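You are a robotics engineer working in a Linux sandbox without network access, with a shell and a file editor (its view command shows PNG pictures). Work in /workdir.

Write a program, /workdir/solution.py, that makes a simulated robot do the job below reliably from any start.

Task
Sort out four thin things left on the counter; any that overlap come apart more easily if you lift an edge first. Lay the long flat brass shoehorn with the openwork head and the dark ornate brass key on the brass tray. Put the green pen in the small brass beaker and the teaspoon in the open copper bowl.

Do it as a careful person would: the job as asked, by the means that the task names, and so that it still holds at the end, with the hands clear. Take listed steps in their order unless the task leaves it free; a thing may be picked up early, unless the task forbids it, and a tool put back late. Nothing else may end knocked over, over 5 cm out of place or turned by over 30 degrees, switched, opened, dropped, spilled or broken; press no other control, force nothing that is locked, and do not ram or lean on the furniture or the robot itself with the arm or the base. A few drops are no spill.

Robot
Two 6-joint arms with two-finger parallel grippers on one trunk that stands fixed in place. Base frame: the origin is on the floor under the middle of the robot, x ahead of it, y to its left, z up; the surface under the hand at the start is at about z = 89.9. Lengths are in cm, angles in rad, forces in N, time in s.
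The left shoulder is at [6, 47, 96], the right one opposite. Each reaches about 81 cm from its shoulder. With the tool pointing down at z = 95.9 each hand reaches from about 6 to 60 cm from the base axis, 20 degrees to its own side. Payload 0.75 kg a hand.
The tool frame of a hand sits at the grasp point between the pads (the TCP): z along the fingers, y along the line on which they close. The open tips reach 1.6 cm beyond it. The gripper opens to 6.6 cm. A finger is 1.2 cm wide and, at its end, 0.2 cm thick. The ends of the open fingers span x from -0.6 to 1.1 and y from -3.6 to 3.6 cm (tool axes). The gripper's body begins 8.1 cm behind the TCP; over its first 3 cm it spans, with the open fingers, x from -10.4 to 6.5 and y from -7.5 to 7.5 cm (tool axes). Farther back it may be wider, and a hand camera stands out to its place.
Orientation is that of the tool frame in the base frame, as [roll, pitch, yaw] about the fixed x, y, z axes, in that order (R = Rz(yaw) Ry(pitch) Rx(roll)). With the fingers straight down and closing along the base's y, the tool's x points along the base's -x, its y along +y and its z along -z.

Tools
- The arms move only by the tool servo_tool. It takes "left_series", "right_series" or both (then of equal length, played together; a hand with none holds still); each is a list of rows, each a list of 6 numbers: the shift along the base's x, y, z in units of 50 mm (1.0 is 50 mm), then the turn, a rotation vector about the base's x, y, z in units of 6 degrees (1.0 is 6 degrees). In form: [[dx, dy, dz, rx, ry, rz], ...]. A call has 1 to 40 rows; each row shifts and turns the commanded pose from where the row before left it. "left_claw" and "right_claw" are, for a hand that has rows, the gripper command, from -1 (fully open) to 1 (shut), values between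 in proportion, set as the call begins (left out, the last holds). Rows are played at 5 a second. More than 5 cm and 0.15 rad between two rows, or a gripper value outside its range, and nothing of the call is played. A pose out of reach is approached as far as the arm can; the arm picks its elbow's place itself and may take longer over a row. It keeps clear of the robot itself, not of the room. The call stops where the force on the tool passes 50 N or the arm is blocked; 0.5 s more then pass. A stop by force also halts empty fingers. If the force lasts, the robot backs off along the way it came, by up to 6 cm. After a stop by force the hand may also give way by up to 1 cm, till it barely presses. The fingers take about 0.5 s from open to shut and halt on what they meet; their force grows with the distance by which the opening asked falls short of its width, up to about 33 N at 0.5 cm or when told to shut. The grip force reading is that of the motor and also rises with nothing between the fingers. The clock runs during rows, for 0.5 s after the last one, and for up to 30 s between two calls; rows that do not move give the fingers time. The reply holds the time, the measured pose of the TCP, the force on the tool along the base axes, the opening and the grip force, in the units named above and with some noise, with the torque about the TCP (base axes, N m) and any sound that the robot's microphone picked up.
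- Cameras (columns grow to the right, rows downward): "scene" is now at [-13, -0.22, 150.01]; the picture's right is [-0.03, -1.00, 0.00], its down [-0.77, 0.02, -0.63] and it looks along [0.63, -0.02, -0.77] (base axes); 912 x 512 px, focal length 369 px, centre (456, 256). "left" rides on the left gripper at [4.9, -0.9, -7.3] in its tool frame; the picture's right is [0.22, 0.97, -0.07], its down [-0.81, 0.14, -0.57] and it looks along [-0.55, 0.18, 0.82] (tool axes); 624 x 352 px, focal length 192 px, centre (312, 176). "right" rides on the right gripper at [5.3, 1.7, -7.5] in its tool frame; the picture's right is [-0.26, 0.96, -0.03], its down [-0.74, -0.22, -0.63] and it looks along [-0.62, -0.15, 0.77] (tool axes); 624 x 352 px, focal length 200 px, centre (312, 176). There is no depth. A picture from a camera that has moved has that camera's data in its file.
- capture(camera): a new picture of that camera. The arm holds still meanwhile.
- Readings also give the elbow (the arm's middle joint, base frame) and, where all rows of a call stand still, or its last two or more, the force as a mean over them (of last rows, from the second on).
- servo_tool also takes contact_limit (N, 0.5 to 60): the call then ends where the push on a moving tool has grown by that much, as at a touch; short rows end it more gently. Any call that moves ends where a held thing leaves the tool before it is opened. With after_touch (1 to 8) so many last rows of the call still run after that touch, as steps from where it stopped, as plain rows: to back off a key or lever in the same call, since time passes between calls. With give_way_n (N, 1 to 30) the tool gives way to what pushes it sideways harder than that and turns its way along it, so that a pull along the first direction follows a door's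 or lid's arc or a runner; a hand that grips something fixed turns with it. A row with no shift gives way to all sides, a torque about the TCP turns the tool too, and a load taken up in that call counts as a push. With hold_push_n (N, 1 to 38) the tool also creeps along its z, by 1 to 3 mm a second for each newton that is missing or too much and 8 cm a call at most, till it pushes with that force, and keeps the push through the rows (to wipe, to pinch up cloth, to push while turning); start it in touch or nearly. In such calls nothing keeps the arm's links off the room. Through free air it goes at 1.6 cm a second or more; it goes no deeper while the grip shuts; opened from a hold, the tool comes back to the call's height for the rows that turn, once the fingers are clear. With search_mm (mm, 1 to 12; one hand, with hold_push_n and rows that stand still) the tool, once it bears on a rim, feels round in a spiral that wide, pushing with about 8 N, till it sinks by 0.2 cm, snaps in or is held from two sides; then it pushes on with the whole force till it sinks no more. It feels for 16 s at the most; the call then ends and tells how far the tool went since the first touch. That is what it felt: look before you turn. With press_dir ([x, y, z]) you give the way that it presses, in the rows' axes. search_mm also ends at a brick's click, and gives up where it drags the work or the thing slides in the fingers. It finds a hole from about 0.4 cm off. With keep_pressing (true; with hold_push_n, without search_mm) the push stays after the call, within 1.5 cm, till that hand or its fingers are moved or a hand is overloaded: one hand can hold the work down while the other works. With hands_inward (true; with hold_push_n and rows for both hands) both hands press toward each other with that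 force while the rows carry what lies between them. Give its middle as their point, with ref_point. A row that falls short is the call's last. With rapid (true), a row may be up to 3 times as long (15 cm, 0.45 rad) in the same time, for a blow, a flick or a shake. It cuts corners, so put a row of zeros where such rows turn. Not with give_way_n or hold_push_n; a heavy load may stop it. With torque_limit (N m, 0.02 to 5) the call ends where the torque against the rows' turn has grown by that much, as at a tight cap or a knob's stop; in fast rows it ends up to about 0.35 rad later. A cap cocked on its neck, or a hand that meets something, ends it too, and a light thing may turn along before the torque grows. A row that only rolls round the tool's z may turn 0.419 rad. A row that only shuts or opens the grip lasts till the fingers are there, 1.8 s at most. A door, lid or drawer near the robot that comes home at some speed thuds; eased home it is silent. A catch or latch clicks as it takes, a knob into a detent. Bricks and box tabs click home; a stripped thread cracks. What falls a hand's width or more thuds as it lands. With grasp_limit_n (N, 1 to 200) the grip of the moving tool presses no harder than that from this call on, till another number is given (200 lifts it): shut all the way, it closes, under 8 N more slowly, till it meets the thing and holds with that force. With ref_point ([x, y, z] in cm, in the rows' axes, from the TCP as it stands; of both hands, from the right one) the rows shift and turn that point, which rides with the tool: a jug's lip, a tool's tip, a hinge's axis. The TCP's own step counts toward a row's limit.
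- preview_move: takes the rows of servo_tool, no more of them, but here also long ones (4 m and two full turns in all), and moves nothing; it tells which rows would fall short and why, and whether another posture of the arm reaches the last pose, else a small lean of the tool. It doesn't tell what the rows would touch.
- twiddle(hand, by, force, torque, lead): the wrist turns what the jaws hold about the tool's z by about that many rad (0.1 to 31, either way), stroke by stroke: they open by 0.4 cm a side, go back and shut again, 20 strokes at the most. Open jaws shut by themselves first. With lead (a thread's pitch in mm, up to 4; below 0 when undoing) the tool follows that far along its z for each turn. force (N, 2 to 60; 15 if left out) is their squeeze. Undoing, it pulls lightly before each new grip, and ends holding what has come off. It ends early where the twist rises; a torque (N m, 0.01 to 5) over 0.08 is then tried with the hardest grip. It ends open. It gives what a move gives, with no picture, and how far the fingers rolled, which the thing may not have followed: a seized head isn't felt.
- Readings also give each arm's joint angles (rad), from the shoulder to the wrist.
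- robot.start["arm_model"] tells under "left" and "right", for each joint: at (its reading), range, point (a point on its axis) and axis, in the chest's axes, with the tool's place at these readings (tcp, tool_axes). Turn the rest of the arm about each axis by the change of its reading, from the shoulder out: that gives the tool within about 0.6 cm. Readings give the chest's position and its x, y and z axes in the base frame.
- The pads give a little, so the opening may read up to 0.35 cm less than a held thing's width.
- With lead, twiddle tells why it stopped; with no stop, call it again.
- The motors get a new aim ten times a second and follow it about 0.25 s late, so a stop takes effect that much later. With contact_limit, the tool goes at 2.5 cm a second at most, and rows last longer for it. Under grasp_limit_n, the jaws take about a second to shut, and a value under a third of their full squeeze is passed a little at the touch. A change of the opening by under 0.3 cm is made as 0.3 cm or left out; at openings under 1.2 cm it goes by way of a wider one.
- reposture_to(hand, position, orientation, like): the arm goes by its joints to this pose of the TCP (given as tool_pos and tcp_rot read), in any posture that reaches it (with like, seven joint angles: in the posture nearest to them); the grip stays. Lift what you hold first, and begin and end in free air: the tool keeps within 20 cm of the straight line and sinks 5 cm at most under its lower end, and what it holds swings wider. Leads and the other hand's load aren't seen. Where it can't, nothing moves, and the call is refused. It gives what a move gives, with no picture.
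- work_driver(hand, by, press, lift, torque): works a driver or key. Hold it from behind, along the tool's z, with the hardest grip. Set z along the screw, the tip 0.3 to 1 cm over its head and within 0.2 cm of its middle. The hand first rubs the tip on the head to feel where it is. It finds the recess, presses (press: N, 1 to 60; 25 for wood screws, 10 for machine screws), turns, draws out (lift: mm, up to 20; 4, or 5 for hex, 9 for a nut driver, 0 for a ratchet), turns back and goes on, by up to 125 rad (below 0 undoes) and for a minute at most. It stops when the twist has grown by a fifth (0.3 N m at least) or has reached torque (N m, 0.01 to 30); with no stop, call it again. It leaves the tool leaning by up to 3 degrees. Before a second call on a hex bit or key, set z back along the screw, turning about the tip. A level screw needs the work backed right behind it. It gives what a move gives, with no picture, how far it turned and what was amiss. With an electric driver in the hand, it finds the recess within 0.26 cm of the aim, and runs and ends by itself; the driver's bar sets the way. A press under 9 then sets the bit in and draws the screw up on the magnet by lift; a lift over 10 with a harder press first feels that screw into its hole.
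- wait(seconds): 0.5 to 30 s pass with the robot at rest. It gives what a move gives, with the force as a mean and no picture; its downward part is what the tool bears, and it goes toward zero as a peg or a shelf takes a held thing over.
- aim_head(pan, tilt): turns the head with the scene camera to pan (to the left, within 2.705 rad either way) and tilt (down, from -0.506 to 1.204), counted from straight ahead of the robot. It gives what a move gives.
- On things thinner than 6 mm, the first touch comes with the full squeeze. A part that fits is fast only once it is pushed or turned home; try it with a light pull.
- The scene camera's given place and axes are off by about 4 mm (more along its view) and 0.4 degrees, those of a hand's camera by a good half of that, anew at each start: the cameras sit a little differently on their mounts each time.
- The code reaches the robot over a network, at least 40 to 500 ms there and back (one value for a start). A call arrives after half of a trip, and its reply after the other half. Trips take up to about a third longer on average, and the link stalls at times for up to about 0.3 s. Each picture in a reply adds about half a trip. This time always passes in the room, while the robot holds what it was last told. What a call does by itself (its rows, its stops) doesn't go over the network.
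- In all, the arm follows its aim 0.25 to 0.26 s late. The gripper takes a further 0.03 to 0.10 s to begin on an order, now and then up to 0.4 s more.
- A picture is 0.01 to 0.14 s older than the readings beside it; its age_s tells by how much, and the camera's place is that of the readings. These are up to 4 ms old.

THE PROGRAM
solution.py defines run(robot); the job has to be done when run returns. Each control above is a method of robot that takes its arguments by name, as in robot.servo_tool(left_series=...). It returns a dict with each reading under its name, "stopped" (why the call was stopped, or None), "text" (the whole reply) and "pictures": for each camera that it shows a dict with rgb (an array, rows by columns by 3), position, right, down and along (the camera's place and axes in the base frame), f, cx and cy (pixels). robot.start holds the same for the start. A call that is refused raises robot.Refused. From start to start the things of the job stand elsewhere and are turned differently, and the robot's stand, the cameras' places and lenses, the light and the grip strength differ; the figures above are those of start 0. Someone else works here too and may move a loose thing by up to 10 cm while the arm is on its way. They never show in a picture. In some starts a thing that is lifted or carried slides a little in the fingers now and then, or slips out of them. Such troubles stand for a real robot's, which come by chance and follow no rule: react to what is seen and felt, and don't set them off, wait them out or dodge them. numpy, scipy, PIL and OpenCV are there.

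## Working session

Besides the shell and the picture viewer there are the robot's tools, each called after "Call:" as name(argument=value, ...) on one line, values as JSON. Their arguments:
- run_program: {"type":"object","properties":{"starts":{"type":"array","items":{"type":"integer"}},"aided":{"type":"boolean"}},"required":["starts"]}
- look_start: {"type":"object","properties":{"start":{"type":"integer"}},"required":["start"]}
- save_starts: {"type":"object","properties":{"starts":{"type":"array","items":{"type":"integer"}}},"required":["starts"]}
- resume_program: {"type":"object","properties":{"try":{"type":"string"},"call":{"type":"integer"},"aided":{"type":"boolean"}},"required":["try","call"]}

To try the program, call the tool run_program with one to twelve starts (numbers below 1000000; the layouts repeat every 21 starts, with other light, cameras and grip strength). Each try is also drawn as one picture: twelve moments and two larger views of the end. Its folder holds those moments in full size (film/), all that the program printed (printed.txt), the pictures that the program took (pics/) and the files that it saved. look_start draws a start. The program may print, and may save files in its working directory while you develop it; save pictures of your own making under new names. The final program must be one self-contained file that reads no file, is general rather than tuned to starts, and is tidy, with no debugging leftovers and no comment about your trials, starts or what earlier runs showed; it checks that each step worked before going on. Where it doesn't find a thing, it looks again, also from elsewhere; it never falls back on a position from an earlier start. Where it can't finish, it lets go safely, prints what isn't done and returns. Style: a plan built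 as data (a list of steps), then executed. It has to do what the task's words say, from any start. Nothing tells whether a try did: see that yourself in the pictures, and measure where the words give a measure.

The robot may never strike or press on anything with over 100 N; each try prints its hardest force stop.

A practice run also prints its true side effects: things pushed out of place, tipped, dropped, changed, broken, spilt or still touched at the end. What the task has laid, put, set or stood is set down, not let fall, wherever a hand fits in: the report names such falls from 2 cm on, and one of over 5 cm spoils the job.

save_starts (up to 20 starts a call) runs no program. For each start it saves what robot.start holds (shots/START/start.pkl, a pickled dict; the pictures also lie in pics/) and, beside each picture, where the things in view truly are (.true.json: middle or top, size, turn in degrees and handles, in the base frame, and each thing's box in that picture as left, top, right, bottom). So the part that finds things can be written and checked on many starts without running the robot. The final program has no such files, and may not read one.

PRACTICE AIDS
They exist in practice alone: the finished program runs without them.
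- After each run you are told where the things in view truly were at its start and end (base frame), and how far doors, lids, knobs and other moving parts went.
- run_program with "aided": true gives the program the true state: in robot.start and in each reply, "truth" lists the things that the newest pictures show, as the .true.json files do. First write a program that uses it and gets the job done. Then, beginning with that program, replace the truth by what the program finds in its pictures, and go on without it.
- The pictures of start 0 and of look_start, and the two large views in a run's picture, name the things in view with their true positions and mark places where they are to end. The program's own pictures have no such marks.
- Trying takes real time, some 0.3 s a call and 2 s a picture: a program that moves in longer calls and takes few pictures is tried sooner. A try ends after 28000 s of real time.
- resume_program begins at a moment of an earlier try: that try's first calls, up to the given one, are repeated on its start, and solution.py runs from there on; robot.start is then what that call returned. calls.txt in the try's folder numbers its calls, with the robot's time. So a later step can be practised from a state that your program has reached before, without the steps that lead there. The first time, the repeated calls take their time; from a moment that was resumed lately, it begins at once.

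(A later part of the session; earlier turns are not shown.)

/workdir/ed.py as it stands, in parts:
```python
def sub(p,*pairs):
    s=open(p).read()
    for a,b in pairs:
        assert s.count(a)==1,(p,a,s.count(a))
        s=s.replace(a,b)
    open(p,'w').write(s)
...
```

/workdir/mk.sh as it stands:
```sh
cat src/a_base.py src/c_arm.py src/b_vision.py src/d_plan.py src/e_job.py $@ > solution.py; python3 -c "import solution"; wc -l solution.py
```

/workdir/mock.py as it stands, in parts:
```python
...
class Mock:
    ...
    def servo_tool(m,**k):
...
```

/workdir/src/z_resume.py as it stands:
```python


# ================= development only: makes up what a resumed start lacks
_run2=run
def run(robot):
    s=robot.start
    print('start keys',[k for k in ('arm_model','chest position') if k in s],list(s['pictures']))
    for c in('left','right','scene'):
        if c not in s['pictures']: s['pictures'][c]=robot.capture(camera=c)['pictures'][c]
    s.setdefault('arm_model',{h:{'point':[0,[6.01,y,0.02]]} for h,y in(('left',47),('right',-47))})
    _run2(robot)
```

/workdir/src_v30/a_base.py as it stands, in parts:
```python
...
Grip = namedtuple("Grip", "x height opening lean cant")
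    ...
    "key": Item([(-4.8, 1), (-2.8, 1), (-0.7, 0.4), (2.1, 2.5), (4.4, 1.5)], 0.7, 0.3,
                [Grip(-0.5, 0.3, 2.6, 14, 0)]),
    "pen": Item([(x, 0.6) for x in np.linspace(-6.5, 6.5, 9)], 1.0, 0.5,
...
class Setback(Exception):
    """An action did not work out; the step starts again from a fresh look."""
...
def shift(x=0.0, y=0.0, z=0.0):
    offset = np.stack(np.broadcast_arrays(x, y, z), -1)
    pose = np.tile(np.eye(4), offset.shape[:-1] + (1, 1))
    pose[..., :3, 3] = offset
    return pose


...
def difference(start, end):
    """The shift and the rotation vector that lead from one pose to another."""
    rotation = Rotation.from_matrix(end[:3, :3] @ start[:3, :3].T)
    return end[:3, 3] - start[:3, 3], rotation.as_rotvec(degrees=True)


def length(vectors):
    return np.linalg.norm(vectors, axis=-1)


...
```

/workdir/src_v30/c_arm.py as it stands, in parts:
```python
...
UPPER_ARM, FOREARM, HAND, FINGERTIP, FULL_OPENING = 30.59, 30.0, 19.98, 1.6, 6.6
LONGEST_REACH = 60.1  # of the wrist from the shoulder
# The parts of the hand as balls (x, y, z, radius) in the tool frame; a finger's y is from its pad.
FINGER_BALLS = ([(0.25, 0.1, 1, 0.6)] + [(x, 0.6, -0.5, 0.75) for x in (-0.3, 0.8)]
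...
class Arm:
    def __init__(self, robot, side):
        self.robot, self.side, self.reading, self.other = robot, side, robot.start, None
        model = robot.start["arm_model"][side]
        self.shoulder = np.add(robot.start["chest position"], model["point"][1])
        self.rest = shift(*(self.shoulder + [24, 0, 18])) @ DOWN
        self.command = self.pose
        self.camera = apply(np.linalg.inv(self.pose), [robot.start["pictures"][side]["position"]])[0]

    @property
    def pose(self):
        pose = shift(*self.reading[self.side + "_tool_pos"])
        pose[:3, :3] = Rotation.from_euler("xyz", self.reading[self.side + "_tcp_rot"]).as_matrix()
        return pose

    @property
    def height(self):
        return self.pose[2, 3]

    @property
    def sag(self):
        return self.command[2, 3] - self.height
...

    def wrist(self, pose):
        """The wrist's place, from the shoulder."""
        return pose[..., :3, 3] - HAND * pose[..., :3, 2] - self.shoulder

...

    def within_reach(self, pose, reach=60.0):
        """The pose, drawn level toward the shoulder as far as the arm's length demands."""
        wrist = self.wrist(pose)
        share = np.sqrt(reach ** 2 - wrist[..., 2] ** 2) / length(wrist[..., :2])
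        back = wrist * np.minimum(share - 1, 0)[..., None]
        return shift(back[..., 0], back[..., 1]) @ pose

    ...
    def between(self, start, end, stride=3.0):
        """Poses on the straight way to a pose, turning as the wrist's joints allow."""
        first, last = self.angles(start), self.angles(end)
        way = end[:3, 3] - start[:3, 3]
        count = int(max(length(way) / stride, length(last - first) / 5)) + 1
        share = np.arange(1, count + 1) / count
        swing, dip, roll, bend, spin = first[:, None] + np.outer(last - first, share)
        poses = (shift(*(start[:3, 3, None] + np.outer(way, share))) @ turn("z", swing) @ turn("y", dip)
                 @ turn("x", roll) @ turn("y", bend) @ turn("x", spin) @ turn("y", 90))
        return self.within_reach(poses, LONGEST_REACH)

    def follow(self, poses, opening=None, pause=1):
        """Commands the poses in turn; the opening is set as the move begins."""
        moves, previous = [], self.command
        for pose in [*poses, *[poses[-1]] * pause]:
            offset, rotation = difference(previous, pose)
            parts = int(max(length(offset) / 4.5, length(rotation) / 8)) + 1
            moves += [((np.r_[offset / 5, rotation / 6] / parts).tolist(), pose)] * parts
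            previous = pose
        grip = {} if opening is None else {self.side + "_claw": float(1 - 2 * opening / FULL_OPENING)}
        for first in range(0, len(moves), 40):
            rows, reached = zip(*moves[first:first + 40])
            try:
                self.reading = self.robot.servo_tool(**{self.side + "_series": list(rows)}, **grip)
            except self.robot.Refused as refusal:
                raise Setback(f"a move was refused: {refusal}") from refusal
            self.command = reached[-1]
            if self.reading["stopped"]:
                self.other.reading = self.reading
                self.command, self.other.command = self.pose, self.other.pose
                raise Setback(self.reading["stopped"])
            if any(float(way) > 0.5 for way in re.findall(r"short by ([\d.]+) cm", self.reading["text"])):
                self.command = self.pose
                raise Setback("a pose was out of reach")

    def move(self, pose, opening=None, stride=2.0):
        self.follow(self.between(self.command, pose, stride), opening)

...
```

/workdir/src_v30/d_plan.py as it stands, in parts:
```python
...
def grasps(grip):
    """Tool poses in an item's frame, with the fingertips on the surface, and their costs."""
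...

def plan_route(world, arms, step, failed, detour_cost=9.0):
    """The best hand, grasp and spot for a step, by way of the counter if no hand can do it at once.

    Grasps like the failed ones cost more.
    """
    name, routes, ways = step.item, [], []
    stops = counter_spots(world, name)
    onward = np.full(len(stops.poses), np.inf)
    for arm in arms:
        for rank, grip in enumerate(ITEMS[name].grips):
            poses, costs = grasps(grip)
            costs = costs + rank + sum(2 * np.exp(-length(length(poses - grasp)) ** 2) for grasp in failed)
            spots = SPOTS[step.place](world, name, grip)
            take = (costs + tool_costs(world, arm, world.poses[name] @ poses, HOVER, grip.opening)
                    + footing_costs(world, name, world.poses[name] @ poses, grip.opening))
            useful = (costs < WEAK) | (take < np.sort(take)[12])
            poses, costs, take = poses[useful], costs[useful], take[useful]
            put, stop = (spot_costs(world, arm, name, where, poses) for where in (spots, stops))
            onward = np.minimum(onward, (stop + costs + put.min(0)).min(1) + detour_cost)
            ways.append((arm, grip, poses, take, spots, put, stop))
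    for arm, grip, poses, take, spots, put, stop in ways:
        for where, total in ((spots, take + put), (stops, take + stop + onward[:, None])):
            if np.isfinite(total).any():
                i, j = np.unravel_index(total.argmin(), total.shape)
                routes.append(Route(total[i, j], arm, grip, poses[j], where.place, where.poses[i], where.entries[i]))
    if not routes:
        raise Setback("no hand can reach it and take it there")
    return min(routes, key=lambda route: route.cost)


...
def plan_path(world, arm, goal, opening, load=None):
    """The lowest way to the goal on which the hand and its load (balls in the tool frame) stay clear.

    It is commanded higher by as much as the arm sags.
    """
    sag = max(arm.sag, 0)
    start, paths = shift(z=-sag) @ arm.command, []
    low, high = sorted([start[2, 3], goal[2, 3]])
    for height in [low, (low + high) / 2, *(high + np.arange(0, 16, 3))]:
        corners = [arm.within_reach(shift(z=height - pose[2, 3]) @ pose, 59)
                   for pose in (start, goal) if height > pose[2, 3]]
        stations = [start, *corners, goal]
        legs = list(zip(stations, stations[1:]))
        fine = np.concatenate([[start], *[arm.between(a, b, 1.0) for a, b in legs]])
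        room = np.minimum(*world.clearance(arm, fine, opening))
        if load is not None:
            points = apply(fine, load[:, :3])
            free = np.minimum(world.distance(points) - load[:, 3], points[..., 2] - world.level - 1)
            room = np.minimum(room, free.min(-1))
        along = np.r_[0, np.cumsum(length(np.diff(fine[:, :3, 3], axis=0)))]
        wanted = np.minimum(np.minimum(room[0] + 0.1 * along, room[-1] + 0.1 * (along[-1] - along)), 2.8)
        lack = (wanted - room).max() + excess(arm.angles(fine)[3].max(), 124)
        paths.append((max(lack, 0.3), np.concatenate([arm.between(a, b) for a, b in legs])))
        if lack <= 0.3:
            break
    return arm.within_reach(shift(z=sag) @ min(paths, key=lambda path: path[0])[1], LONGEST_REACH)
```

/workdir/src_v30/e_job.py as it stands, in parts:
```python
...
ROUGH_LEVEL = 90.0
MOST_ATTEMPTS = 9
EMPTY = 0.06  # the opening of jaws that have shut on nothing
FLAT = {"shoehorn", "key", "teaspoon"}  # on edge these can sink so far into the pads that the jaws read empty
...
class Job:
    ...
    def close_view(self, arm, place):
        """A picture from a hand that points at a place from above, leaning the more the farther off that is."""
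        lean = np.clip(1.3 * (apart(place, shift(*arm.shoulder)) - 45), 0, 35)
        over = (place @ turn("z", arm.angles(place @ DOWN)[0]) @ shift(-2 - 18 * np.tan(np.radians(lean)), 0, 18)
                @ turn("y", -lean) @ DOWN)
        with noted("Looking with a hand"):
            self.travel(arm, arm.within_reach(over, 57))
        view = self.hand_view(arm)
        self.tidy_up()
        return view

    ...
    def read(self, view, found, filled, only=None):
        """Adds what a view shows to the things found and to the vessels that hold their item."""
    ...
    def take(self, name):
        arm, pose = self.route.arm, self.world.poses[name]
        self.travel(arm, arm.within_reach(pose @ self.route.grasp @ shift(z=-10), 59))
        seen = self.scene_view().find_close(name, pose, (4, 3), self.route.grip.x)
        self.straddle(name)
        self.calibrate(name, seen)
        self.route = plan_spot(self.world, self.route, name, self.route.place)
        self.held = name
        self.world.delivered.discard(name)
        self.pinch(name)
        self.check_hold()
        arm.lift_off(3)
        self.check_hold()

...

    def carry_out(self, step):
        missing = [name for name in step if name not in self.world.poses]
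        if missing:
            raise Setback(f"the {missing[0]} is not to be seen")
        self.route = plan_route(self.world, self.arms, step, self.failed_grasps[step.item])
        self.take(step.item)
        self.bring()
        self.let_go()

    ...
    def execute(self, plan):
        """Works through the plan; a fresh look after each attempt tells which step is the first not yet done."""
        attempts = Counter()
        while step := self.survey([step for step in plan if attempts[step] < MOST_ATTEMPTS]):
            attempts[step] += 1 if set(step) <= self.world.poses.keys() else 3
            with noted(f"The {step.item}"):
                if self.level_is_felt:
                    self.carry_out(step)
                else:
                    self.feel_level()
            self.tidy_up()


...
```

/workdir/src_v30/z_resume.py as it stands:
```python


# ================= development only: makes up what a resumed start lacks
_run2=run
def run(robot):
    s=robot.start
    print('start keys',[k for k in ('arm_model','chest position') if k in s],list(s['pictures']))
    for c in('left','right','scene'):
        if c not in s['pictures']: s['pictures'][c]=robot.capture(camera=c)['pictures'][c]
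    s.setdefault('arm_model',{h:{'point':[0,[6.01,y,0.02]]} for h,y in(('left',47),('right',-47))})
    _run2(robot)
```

Call:
resume_program(try="030_start228", call=158)

```text
start 228: the program ran to its end; ended at 353 s after 42 calls; force stops 20, the hardest at 50 N; side effects: copper bowl tipped; copper bowl was pushed out of place; teaspoon is still touched; picture: runs/041_start228/film.png
truly, at the start (base frame, cm): brass big key middle [46.3, -26.2, 91.2], turned -84.0 degrees; tarnished brass tray middle [65.1, -26.2, 91.7], turned -84.0 degrees; teaspoon middle [51.5, -12.1, 91.7], turned -84.0 degrees; copper weighing bowl middle [61.7, -3.4, 93.5], turned 150.0 degrees; brass shoehorn middle [45.4, -14.0, 91.2], turned -4.0 degrees; pen middle [38.1, 6.6, 91.5], turned 30.0 degrees; brass beaker middle [51.2, 11.0, 94.7], turned -93.0 degrees; coin middle [49.4, 61.1, 91.1], turned -84.0 degrees; gift card middle [30.0, 72.5, 91.0], turned -4.0 degrees; card reader enter key middle [51.8, 66.2, 93.4], slid to -0.0 (shut 0.0, open 0.2); coin middle [53.3, 62.1, 91.1], turned -84.0 degrees; card reader cancel key middle [50.9, 69.4, 93.4], slid to -0.0 (shut 0.0, open 0.2); card reader five key middle [54.5, 68.7, 94.0], slid to -0.0 (shut 0.0, open 0.2); card reader middle [58.5, 69.7, 93.6], turned -76.0 degrees
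truly, at the end (base frame, cm): brass big key middle [63.1, -31.1, 91.5], turned -156.0 degrees; tarnished brass tray middle [65.1, -26.2, 91.7], turned -84.0 degrees; teaspoon middle [52.7, -8.9, 91.8], turned -117.0 degrees; copper weighing bowl middle [57.2, -3.1, 95.9], turned 128.0 degrees; brass shoehorn middle [65.8, -27.3, 92.1], turned -146.0 degrees; pen middle [51.2, 8.8, 98.0], turned 86.0 degrees; brass beaker middle [51.2, 10.9, 94.7], turned -93.0 degrees; red polishing bar middle [78.3, -2.3, 92.4], turned -41.0 degrees; steel stove kettle middle [84.4, -18.5, 97.1], turned -174.0 degrees; coin middle [49.4, 61.1, 91.1], turned -84.0 degrees; beeswax bar middle [78.4, 16.0, 92.4], turned -69.0 degrees; gift card middle [30.0, 72.5, 91.0], turned -4.0 degrees; steel stove kettle lid middle [86.2, -18.3, 104.5], turned -174.0 degrees; loose brass pestle middle [88.9, -7.0, 97.9], turned -73.0 degrees; card reader enter key middle [51.8, 66.2, 93.4], slid to -0.0 (shut 0.0, open 0.2); coin middle [53.3, 62.1, 91.1], turned -84.0 degrees
truly, parts that move: card reader enter key slides from 0 (shut) to 2 (open) mm: -0 at the start, -0 to -0 on the way, -0 at the end; card reader cancel key slides from 0 (shut) to 2 (open) mm: -0 at the start, -0 to -0 on the way, -0 at the end; card reader five key slides from 0 (shut) to 2 (open) mm: -0 at the start, -0 to -0 on the way, -0 at the end; counter kettle bail turns from 0 (shut) to 70 (open) degrees: 0 at the start, 0 to 0 on the way, 0 at the end
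, 8.9] q 0.143 cmd [55.6  -7.68 97.5 ] 60.56 []
     every row is in reach
low !stopped in row 2 (right hand): 330.9 stopped in row 2 (ri [55.03, -8.0, 96.3] [29.3, 21.6, 21.3] q 0.136 cmd [55.03 -8.   96.3 ] 60.58 []
     every row is in reach
rise 60.4 !stopped in row 3 (right hand): 332.5 stopped in row 3 (ri [55.25, -7.76, 96.46] [3.5, 3.4, 5.8] q 0.14 cmd [55.25 -7.76 96.46] 60.58 []
     every row is in reach
low !stopped in row 2 (right hand): 334.1 stopped in row 2 (ri [54.35, -8.07, 95.78] [35.1, 26.1, 18.4] q 0.134 cmd [54.35 -8.07 95.78] 60.56 []
     every row is in reach
rise 60.5 !stopped in row 3 (right hand): 335.6 stopped in row 3 (ri [54.54, -7.97, 95.62] [6.5, 3.8, 5.5] q 0.143 cmd [54.54 -7.97 95.62] 60.57 []
     every row is in reach
low !stopped in row 3 (right hand): 337.2 stopped in row 3 (ri [54.16, -8.25, 95.18] [18.7, 14.1, 11.7] q 0.143 cmd [54.16 -8.25 95.18] 60.56 []
     every row is in reach
rise 60.6 !stopped in row 3 (right hand): 338.9 stopped in row 3 (ri [54.75, -7.77, 95.44] [13.2, 10.0, 9.4] q 0.141 cmd [54.75 -7.77 95.44] 60.58 []
     every row is in reach
low !stopped in row 2 (right hand): 340.5 stopped in row 2 (ri [54.3, -8.12, 94.04] [26.8, 19.5, 14.6] q 0.141 cmd [54.3  -8.12 94.04] 60.57 []
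     every row is in reach
rise 60.7 !stopped in row 2 (right hand): 342.0 stopped in row 2 (ri [54.12, -8.32, 93.5] [25.0, 17.5, 13.5] q 0.141 cmd [54.12 -8.32 93.5 ] 60.57 []
     every row is in reach
low !stopped in row 2 (right hand): 343.6 stopped in row 2 (ri [53.7, -8.7, 92.75] [30.2, 22.1, 16.6] q 0.138 cmd [53.7  -8.7  92.75] 60.58 []
     every row is in reach
rise 60.8 !stopped in row 2 (right hand): 345.1 stopped in row 2 (ri [53.79, -8.67, 92.69] [9.6, 7.3, 7.0] q 0.145 cmd [53.79 -8.67 92.69] 60.55 []
     every row is in reach
low !stopped in row 2 (right hand): 346.6 stopped in row 2 (ri [53.45, -8.91, 92.54] [0.1, -1.1, 4.3] q 0.14 cmd [53.45 -8.91 92.54] 60.56 []
     every row is in reach
rise 60.9 !stopped in row 3 (right hand): 348.2 stopped in row 3 (ri [53.86, -8.66, 92.31] [-4.3, -3.8, 2.3] q 0.136 cmd [53.86 -8.66 92.31] 60.54 []
     every row is in reach
low !stopped in row 2 (right hand): 350.4 stopped in row 2 (ri [53.5, -8.9, 92.48] [31.1, 23.1, 19.7] q 0.134 cmd [53.5  -8.9  92.48] 60.57 []
     every row is in reach
rise 61 !stopped in row 2 (right hand): 352.5 stopped in row 2 (ri [52.76, -9.32, 92.51] [33.7, 25.0, 20.0] q 0.138 cmd [52.76 -9.32 92.51] 60.57 []
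     every row is in reach
```

```bash
cd /workdir && head -16 runs/041_start228/printed.txt | cut -c1-220
```

```text
start keys ['arm_model', 'chest position'] []
start 319.6 stopped in row 16 (r [56.52, -6.81, 105.21] [20.8, 16.0, 11.8] q 0.131 cmd [ 56.52  -6.81 105.21] 60.56 []
     right hand would fall short: row 1 (row 1: joint 3 at its end (1 is at
unlock !stopped in row 3 (right hand): 322.7 stopped in row 3 (ri [55.81, -7.38, 103.19] [33.0, 23.8, 22.6] q 0.131 cmd [ 55.81  -7.38 103.19] 60.54 []
     every row is in reach
low !stopped in row 2 (right hand): 324.3 stopped in row 2 (ri [55.9, -7.41, 101.74] [8.3, 4.4, 5.0] q 0.141 cmd [ 55.9   -7.41 101.74] 60.53 []
     every row is in reach
rise 60.2 !stopped in row 2 (right hand): 325.9 stopped in row 2 (ri [56.02, -7.25, 100.3] [9.1, 4.9, 7.8] q 0.143 cmd [ 56.02  -7.25 100.3 ] 60.58 []
     every row is in reach
low !stopped in row 2 (right hand): 327.4 stopped in row 2 (ri [55.59, -7.6, 98.29] [26.5, 19.2, 15.3] q 0.138 cmd [55.59 -7.6  98.29] 60.56 []
     every row is in reach
rise 60.3 !stopped in row 3 (right hand): 329.1 stopped in row 3 (ri [55.6, -7.68, 97.5] [13.8, 10.2, 8.9] q 0.143 cmd [55.6  -7.68 97.5 ] 60.56 []
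     every row is in reach
low !stopped in row 2 (right hand): 330.9 stopped in row 2 (ri [55.03, -8.0, 96.3] [29.3, 21.6, 21.3] q 0.136 cmd [55.03 -8.   96.3 ] 60.58 []
     every row is in reach
rise 60.4 !stopped in row 3 (right hand): 332.5 stopped in row 3 (ri [55.25, -7.76, 96.46] [3.5, 3.4, 5.8] q 0.14 cmd [55.25 -7.76 96.46] 60.58 []
```

```bash
cd /workdir && cat > src/z_rep.py <<'E'


def _run(robot):
    job=Job(robot);arm=job.arms[1]
    Q=lambda: arm.reading['right_joint angles'][3]
    def show(tag):
        r=arm.reading;h='right'
        print(tag,r['time'],(r['stopped'] or '')[:8],*[f"{r[h+'_'+k]}" for k in('tool_pos','wrist_force')],'q',Q(),'cmd',arm.command[:3,3].round(2),length(arm.wrist(arm.command)).round(2),re.findall('short by [\\d.]+',r['text']))
    def go(tag,poses):
        try: arm.follow(poses)
        except Setback as e: tag+=' !'+str(e)[:10]
        show(tag)
    show('start');home=arm.pose
    out=shift(*(arm.wrist(home)*[.2,.2,0]))@home
    def P(z,s): return arm.within_reach(shift(z=np.asarray(z,float))@out,np.asarray(s,float))
    for i in range(4):
        go('up',P([1,2,3,4],[60.6]*4))
        go('down',P([1],[60.65]))
        if Q()>0.2: break
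    go('in',P([0],[59]))
def run(robot): _run(robot)
E
sh mk.sh src/z_rep.py src/z_resume.py
```

```text
1194 solution.py
```

Call:
resume_program(try="030_start228", call=158)

```text
start 228: the program ran to its end; ended at 325 s after 6 calls; force stops 1, the hardest at 50 N; side effects: teaspoon is still touched; picture: runs/042_start228/film.png
truly, at the start (base frame, cm): brass big key middle [46.3, -26.2, 91.2], turned -84.0 degrees; tarnished brass tray middle [65.1, -26.2, 91.7], turned -84.0 degrees; teaspoon middle [51.5, -12.1, 91.7], turned -84.0 degrees; copper weighing bowl middle [61.7, -3.4, 93.5], turned 150.0 degrees; brass shoehorn middle [45.4, -14.0, 91.2], turned -4.0 degrees; pen middle [38.1, 6.6, 91.5], turned 30.0 degrees; brass beaker middle [51.2, 11.0, 94.7], turned -93.0 degrees; coin middle [49.4, 61.1, 91.1], turned -84.0 degrees; gift card middle [30.0, 72.5, 91.0], turned -4.0 degrees; card reader enter key middle [51.8, 66.2, 93.4], slid to -0.0 (shut 0.0, open 0.2); coin middle [53.3, 62.1, 91.1], turned -84.0 degrees; card reader cancel key middle [50.9, 69.4, 93.4], slid to -0.0 (shut 0.0, open 0.2); card reader five key middle [54.5, 68.7, 94.0], slid to -0.0 (shut 0.0, open 0.2); card reader middle [58.5, 69.7, 93.6], turned -76.0 degrees
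truly, at the end (base frame, cm): brass big key middle [63.1, -31.1, 91.5], turned -156.0 degrees; tarnished brass tray middle [65.1, -26.2, 91.7], turned -84.0 degrees; teaspoon middle [54.9, -7.6, 103.8], turned -117.0 degrees; copper weighing bowl middle [61.7, -3.4, 93.5], turned 150.0 degrees; brass shoehorn middle [65.8, -27.3, 92.1], turned -146.0 degrees; pen middle [51.2, 8.8, 98.0], turned 86.0 degrees; brass beaker middle [51.2, 10.9, 94.7], turned -93.0 degrees; red polishing bar middle [78.3, -2.3, 92.4], turned -41.0 degrees; steel stove kettle lid middle [86.2, -18.3, 104.5], turned -174.0 degrees; steel stove kettle middle [84.4, -18.5, 97.1], turned -174.0 degrees; counter kettle bail middle [86.4, -18.3, 108.8], turned to 0.0 degrees (shut 0.0, open 70.0); coin middle [49.4, 61.1, 91.1], turned -84.0 degrees; loose brass pestle middle [88.9, -7.0, 97.9], turned -73.0 degrees; beeswax bar middle [78.4, 16.0, 92.4], turned -69.0 degrees; gift card middle [30.0, 72.5, 91.0], turned -4.0 degrees; card reader enter key middle [51.8, 66.2, 93.4], slid to -0.0 (shut 0.0, open 0.2)
truly, parts that move: card reader enter key slides from 0 (shut) to 2 (open) mm: -0 at the start, -0 to -0 on the way, -0 at the end; card reader cancel key slides from 0 (shut) to 2 (open) mm: -0 at the start, -0 to -0 on the way, -0 at the end; card reader five key slides from 0 (shut) to 2 (open) mm: -0 at the start, -0 to -0 on the way, -0 at the end; counter kettle bail turns from 0 (shut) to 70 (open) degrees: 0 at the start, 0 to 0 on the way, 0 at the end
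start keys ['arm_model', 'chest position'] []
start 319.6 stopped  [56.52, -6.81, 105.21] [20.8, 16.0, 11.8] q 0.131 cmd [ 56.52  -6.81 105.21] 60.56 []
up !a pose was 322.5  [55.54, -7.53, 108.11] [0.7, 0.5, -6.8] q 0.178 cmd [ 55.54  -7.53 108.11] 60.58 ['short by 1.1']
down 323.8  [56.0, -7.02, 105.45] [11.9, 8.3, -0.2] q 0.276 cmd [ 56.2   -7.04 106.21] 60.65 []
in 325.0  [54.72, -8.07, 104.27] [9.5, 5.9, -0.9] q 0.71 cmd [ 55.12  -7.84 105.21] 59.0 []
```

```bash
cd /workdir && cat ed.py && python - <<'E'
from ed import *
f='src/c_arm.py'
sub(f,'''LONGEST_REACH = 60.1  # of the wrist from the shoulder
''','''EASY_REACH, LONGEST_REACH = 58.0, 60.0  # of the wrist from the shoulder: on the way, and at work
STRAIGHT_ELBOW = 0.2  # the joint's reading, in rad
''')
sub(f,'''    def wrist(self, pose):''','''    @property
    def elbow(self):
        return self.reading[self.side + "_joint angles"][3]

    def wrist(self, pose):''')
sub(f,'def within_reach(self, pose, reach=60.0):','def within_reach(self, pose, reach=LONGEST_REACH):')
sub(f,'''        return self.within_reach(poses, LONGEST_REACH)
''','''        spans = np.interp(share, [0, 1], [length(self.wrist(start)), length(self.wrist(end))])
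        return self.within_reach(poses, np.clip(spans, EASY_REACH, LONGEST_REACH))
''')
s=open(f).read();a=s.index('    def follow(');b=s.index('    def move(')
s=s[:a]+'''    def play(self, poses, opening=None):
        """Commands the poses in turn, setting the opening as the move begins; tells what cut it short, if anything."""
        moves, previous = [], self.command
        for pose in poses:
            offset, rotation = difference(previous, pose)
            parts = int(max(length(offset) / 4.5, length(rotation) / 8)) + 1
            moves += [((np.r_[offset / 5, rotation / 6] / parts).tolist(), pose)] * parts
            previous = pose
        grip = {} if opening is None else {self.side + "_claw": float(1 - 2 * opening / FULL_OPENING)}
        for first in range(0, len(moves), 40):
            rows, reached = zip(*moves[first:first + 40])
            try:
                self.reading = self.robot.servo_tool(**{self.side + "_series": list(rows)}, **grip)
            except self.robot.Refused as refusal:
                return f"a move was refused: {refusal}"
            self.command = reached[-1]
            if self.reading["stopped"]:
                self.other.reading = self.reading
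                self.command, self.other.command = self.pose, self.other.pose
                return self.reading["stopped"]
            if any(float(way) > 0.5 for way in re.findall(r"short by ([\\d.]+) cm", self.reading["text"])):
                self.command = self.pose
                return "a pose was out of reach"
        return None

    def swung(self, rise, span):
        """The commanded pose, higher by the rise and with the wrist this far from the shoulder."""
        pose = shift(z=rise) @ self.command
        return shift(*self.wrist(pose) * (span / length(self.wrist(pose)) - 1)) @ pose

    def unlock(self):
        """Bends an elbow that has gone past straight: it gives only while the stretched arm swings down."""
        stretched = UPPER_ARM + FOREARM + 0.03
        for _ in range(4):
            self.play([self.swung(rise, stretched) for rise in (1, 2, 3, 4, 5, 5)])
            self.play([self.swung(-3, stretched)] * 2)
            if self.elbow > STRAIGHT_ELBOW:
                self.play([self.swung(0, EASY_REACH + 1)] * 2)
                return

    def follow(self, poses, opening=None, pause=1):
        trouble = self.play([*poses, *[poses[-1]] * pause], opening)
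        if self.elbow < STRAIGHT_ELBOW + (0.1 if trouble else 0):
            self.unlock()
            trouble = trouble or "the elbow went past straight"
        if trouble:
            raise Setback(trouble)

'''+s[b:]
open(f,'w').write(s)
f='src/d_plan.py'
sub(f,'@ pose, 59)','@ pose, EASY_REACH)')
sub(f,'key=lambda path: path[0])[1], LONGEST_REACH)','key=lambda path: path[0])[1])')
sub(f,'def plan_route(world, arms, step, failed, detour_cost=9.0):','def plan_route(world, arms, step, failed, nudge, detour_cost=9.0):')
sub(f,'    Grasps like the failed ones cost more.','    Grasps like the failed ones cost more, and all are moved along the item by the nudge.')
sub(f,'''            poses, costs = grasps(grip)
''','''            grip = grip._replace(x=grip.x + nudge)
            poses, costs = grasps(grip)
''')
f='src/e_job.py'
sub(f,'MOST_ATTEMPTS = 9\n','MOST_ATTEMPTS = 12\nNUDGES = [0, 0, 0.25, 0.25, -0.25, -0.25]  # how far the grips are moved along the item, attempt by attempt\n')
sub(f,'arm.within_reach(over, 57)','arm.within_reach(over, EASY_REACH)')
sub(f,'@ shift(z=-10), 59))','@ shift(z=-10), EASY_REACH))')
sub(f,'def carry_out(self, step):','def carry_out(self, step, nudge):')
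sub(f,'self.failed_grasps[step.item])\n        self.take','self.failed_grasps[step.item], nudge)\n        self.take')
sub(f,'''            attempts[step] += 1 if set(step) <= self.world.poses.keys() else 3
''','''            nudge = NUDGES[attempts[step] % len(NUDGES)]
            attempts[step] += 1 if set(step) <= self.world.poses.keys() else 4
''')
sub(f,'self.carry_out(step)','self.carry_out(step, nudge)')
sub('src/a_base.py','[Grip(-0.5, 0.3, 2.6, 14, 0)]','[Grip(-0.15, 0.3, 2.6, 14, 0)]')
import re
s=open('src/z_key.py').read()
s=re.sub(r"VARIANTS=.*","VARIANTS=[(-0.15,2.6,0.7,0,-7),(-0.15,2.6,0.7,0,0),(-0.15,2.6,0.7,180,0),(-0.15,2.6,0.7,0,7),(-0.15,2.6,0.7,180,7),(-0.15,2.6,0.7,180,-7)]*3",s)
open('src/z_key.py','w').write(s)
E
sh mk.sh src/z_spy.py src/z_key.py src/z_resume.py
```

```text
def sub(p,*pairs):
    s=open(p).read()
    for a,b in pairs:
        assert s.count(a)==1,(p,a,s.count(a))
        s=s.replace(a,b)
    open(p,'w').write(s)
def cut(p,a,b,new):
    s=open(p).read();i=s.index(a);j=s.index(b,i) if b else len(s)
    open(p,'w').write(s[:i]+new+s[j:])
1253 solution.pyTraceback (most recent call last):
  File "<stdin>", line 3, in <module>
  File "/workdir/ed.py", line 3, in sub
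    for a,b in pairs:
        ^^^
ValueError: too many values to unpack (expected 2)
```

Call:
resume_program(try="031_start220", call=60, aided=true)

```text
start 220: the program ran to its end; ended at 771 s after 513 calls; force stops 0; side effects: none; picture: runs/043_start220/film.png
truly, at the start (base frame, cm): brass big key middle [38.2, -15.1, 90.4], turned -91.0 degrees; tarnished brass tray middle [56.8, -17.5, 90.9], turned -91.0 degrees; teaspoon middle [45.2, -1.7, 90.8], turned -91.0 degrees; copper weighing bowl middle [57.3, 3.4, 92.6], turned 59.0 degrees; brass shoehorn middle [38.9, -2.8, 90.4], turned -11.0 degrees; pen middle [33.7, 25.6, 90.6], turned -140.0 degrees; brass beaker middle [57.3, 25.2, 93.9], turned 54.0 degrees
truly, at the end (base frame, cm): brass big key middle [40.1, -13.9, 90.4], turned 179.0 degrees; tarnished brass tray middle [56.8, -17.5, 90.9], turned -91.0 degrees; teaspoon middle [45.2, -1.7, 90.8], turned -91.0 degrees; copper weighing bowl middle [57.3, 3.4, 92.6], turned 59.0 degrees; brass shoehorn middle [56.2, -18.0, 91.2], turned -27.0 degrees; pen middle [33.7, 25.6, 90.6], turned -140.0 degrees; brass beaker middle [57.3, 25.2, 93.9], turned 54.0 degrees; guarantee card middle [58.5, -35.0, 90.3], turned -1.0 degrees; red polishing bar middle [71.3, 4.7, 91.5], turned -59.0 degrees; steel stove kettle middle [77.0, -12.4, 96.2], turned 179.0 degrees; steel stove kettle lid middle [78.7, -12.4, 103.7], turned 179.0 degrees; counter kettle bail middle [79.0, -12.4, 108.0], turned to 0.0 degrees (shut 0.0, open 70.0); left hot plate heat dial middle [74.9, -33.3, 94.5], turned to 210.0 degrees (shut 210.0, open 0.0); coin middle [52.6, 71.1, 90.2], turned -91.0 degrees; coin middle [56.6, 71.6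, 90.2], turned 89.0 degrees; card reader enter key middle [55.6, 75.9, 92.6], slid to -0.0 (shut 0.0, open 0.2)
truly, parts that move: card reader enter key slides from 0 (shut) to 2 (open) mm: -0 at the start, -0 to -0 on the way, -0 at the end; top right unit drawer slides from 0 (shut) to 475 (open) mm: 0 at the start, 0 to 0 on the way, 0 at the end; counter kettle bail turns from 0 (shut) to 70 (open) degrees: 0 at the start, 0 to 0 on the way, 0 at the end; left hot plate heat dial turns from 210 (shut) to 0 (open) degrees: 210 at the start, 210 to 210 on the way, 210 at the end; right stock cupboard door turns from 0 (shut) to 108 (open) degrees: 0 at the start, 0 to 0 on the way, 0 at the end
start keys ['arm_model', 'chest position'] ['scene']
x 0.1 flip 0 lean 0: s-1 [38.5, -14.7, 90.4] -95.0 t89 w0.88 | [38.7, -14.8, 93.2] -95.0 t92 w0.88 | [38.8, -14.8, 98.0] -96.0 t93 w0.88 OK
x -0.15 flip 0 lean 0: s-1 [38.4, -14.4, 90.4] -101.0 t89 w0.88 | [38.6, -14.5, 93.6] -102.0 t91 w0.88 | [38.5, -14.5, 98.1] -102.0 t91 w0.85 OK
x 0.1 flip 180 lean 0: s+1 [39.2, -14.7, 90.4] -107.0 t89 w0.9 !!! stopped in row 5 (right hand): the held thing left the tool;
x 0.1 flip 0 lean 14: s-1 [39.3, -14.9, 90.4] -109.0 t89 w0.7 !!! stopped in row 4 (right hand): the held thing left the tool;
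x 0.1 flip 0 lean -14: s-1  !!! the fingers did not get round it
x 0.1 flip 0 lean 0: s-1 [39.7, -14.7, 90.4] -113.0 t89 w0.88 | [39.9, -14.6, 93.5] -113.0 t91 w0.88 | [39.7, -14.6, 97.9] -113.0 t91 w0.88 OK
x -0.15 flip 0 lean 0: s-1 [40.0, -14.5, 90.4] -118.0 t89 w0.88 | [40.0, -14.7, 93.2] -118.0 t90 w0.88 !!! stopped in row 3 (right hand): the held thing left the tool;
x 0.1 flip 180 lean 0: s+1 [38.8, -13.3, 90.4] -128.0 t89 w0.88 | [38.9, -13.3, 93.2] -128.0 t89 w0.88 | [38.8, -13.2, 98.2] -129.0 t89 w0.85 OK
x 0.1 flip 0 lean 14: s-1 [39.2, -13.9, 90.4] -136.0 t89 w0.88 | [39.4, -13.7, 93.4] -135.0 t89 w0.88 | [39.2, -13.9, 98.0] -136.0 t89 w0.88 OK
x 0.1 flip 0 lean -14: s-1 [39.6, -13.7, 90.4] -138.0 t89 w0.8 !!! stopped in row 5 (right hand): the held thing left the tool;
x 0.1 flip 0 lean 0: s-1 [38.7, -13.8, 90.4] -155.0 t89 w0.88 | [38.9, -13.7, 93.2] -155.0 t88 w0.88 | [39.0, -13.5, 98.0] -156.0 t86 w0.88 OK
x -0.15 flip 0 lean 0: s-1 [39.7, -13.7, 90.4] -151.0 t89 w0.88 | [39.9, -13.5, 93.5] -151.0 t88 w0.88 | [39.8, -13.5, 98.0] -151.0 t87 w0.85 OK
x 0.1 flip 180 lean 0: s+1 [39.9, -14.2, 90.4] -161.0 t89 w0.88 | [40.0, -14.0, 93.3] -161.0 t87 w0.88 | [39.9, -13.8, 98.3] -162.0 t86 w0.88 OK
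x 0.1 flip 0 lean 14: s-1 [40.2, -14.6, 90.4] -165.0 t89 w0.88 !!! stopped in row 4 (right hand): the held thing left the tool;
x 0.1 flip 0 lean -14: s-1 [40.3, -14.6, 90.4] -167.0 t89 w0.8 !!! stopped in row 5 (right hand): the held thing left the tool;
```

```bash
cd /workdir && cat ed.py && cat mk.sh && wc -l src/*.py && cat src/a_base.py
```

```text
def sub(p,*pairs):
    s=open(p).read()
    for a,b in pairs:
        assert s.count(a)==1,(p,a,s.count(a))
        s=s.replace(a,b)
    open(p,'w').write(s)
def cut(p,a,b,new):
    s=open(p).read();i=s.index(a);j=s.index(b,i) if b else len(s)
    open(p,'w').write(s[:i]+new+s[j:])
cat src/a_base.py src/c_arm.py src/b_vision.py src/d_plan.py src/e_job.py $@ > solution.py; python3 -c "import solution"; wc -l solution.py
  102 src/a_base.py
  223 src/b_vision.py
  171 src/c_arm.py
  298 src/d_plan.py
   64 src/e_aided.py
  368 src/e_job.py
   34 src/x_exp.py
    6 src/z_blind.py
   15 src/z_drop.py
   31 src/z_key.py
   13 src/z_probe.py
   21 src/z_rep.py
   11 src/z_resume.py
   49 src/z_spy.py
 1406 total
"""Sorts a shoehorn, a key, a pen and a teaspoon onto a tray, into a beaker and into a bowl.

Lengths are in cm, angles in degrees and poses are 4 x 4 matrices in the base frame.
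A thing's own frame lies on the surface under its middle, with x along its length.
"""
import copy
import re
from collections import Counter, namedtuple
from contextlib import contextmanager

import cv2
import numpy as np
from scipy.spatial.transform import Rotation

Step = namedtuple("Step", "item place")
PLAN = [
    Step("shoehorn", "tray"),
    Step("key", "tray"),
    Step("pen", "beaker"),
    Step("teaspoon", "bowl"),
]
PLACES = dict(PLAN)

# A place to take an item by: its x and height, the jaws' opening, and how far the fingers
# may lean along the item and cant across it without weakening the hold.
Grip = namedtuple("Grip", "x height opening lean cant")
# discs: (x, radius) of circles that cover the item; width: at its grips; height: of its axis;
# grips: the best one first.
Item = namedtuple("Item", "discs width height grips")
ITEMS = {
    "shoehorn": Item([(-11, 1.1), (-9, 0.9), (-7, 0.7), (-5, 0.5), (-3, 0.4), (-1, 0.4), (1, 0.4),
                      (3, 0.5), (6, 2.4), (7.7, 2.4), (11, 1)], 0.7, 0.35,
                     [Grip(1.7, 0.35, 2.8, 28, 0), Grip(-0.8, 0.35, 2.8, 21, 0)]),
    "key": Item([(-4.8, 1), (-2.8, 1), (-0.7, 0.4), (2.1, 2.5), (4.4, 1.5)], 0.7, 0.3,
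                [Grip(-0.5, 0.3, 2.6, 14, 0)]),
    "pen": Item([(x, 0.6) for x in np.linspace(-6.5, 6.5, 9)], 1.0, 0.5,
                [Grip(-2.6, 0.5, 3.0, 35, 7), Grip(2.6, 0.5, 3.0, 35, 7)]),
    "teaspoon": Item([(-6.5, 0.5), (-4.5, 0.5), (-2.5, 0.4), (-0.5, 0.3), (1.5, 0.3), (4, 1.4), (5.7, 1.3)],
                     0.5, 0.8, [Grip(0.3, 1.1, 2.6, 35, 28), Grip(-2.2, 0.65, 2.6, 35, 14)]),
}
# Walls of the round vessels as (radius, height), from the foot to the rim.
WALLS = {
    "beaker": [(2.3, 0.0), (2.7, 1.8), (3.1, 4.0), (3.3, 7.5)],
    "bowl": [(3.2, 0.0), (4.6, 1.0), (5.4, 3.0), (5.9, 5.0)],
}
FULL_WALLS = {"beaker": WALLS["beaker"] + [(7, 12.5)], "bowl": WALLS["bowl"] + [(9, 7)]}  # round what sticks out
FLOORS = {"beaker": 1.0, "bowl": 0.5, "tray": 0.4}
TRAY_HALF, TRAY_FLOOR_HALF, TRAY_HEIGHT = np.array([13.0, 9.0]), np.array([10.3, 6.2]), 1.5


class Setback(Exception):
    """An action did not work out; the step starts again from a fresh look."""


# ---------------------------------------------------------------- geometry

def shift(x=0.0, y=0.0, z=0.0):
    offset = np.stack(np.broadcast_arrays(x, y, z), -1)
    pose = np.tile(np.eye(4), offset.shape[:-1] + (1, 1))
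    pose[..., :3, 3] = offset
    return pose


def turn(axis, angle):
    angle = np.radians(angle)
    i, j = {"x": (1, 2), "y": (2, 0), "z": (0, 1)}[axis]
    pose = np.tile(np.eye(4), np.shape(angle) + (1, 1))
    pose[..., i, i] = pose[..., j, j] = np.cos(angle)
    pose[..., j, i], pose[..., i, j] = np.sin(angle), -np.sin(angle)
    return pose


def apply(pose, points):
    """Points (n x 3) as seen from outside each of the poses."""
    return np.asarray(points) @ np.swapaxes(pose[..., :3, :3], -1, -2) + pose[..., None, :3, 3]


def combinations(*values):
    return [a.ravel() for a in np.meshgrid(*values, indexing="ij")]


def heading(pose):
    return np.degrees(np.arctan2(pose[..., 1, 0], pose[..., 0, 0]))


def difference(start, end):
    """The shift and the rotation vector that lead from one pose to another."""
    rotation = Rotation.from_matrix(end[:3, :3] @ start[:3, :3].T)
    return end[:3, 3] - start[:3, 3], rotation.as_rotvec(degrees=True)


def length(vectors):
    return np.linalg.norm(vectors, axis=-1)


def apart(first, second):
    """The distance between two poses, seen from above."""
    return length((first - second)[..., :2, 3])


def excess(value, limit):
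    return np.maximum(value - limit, 0)
```

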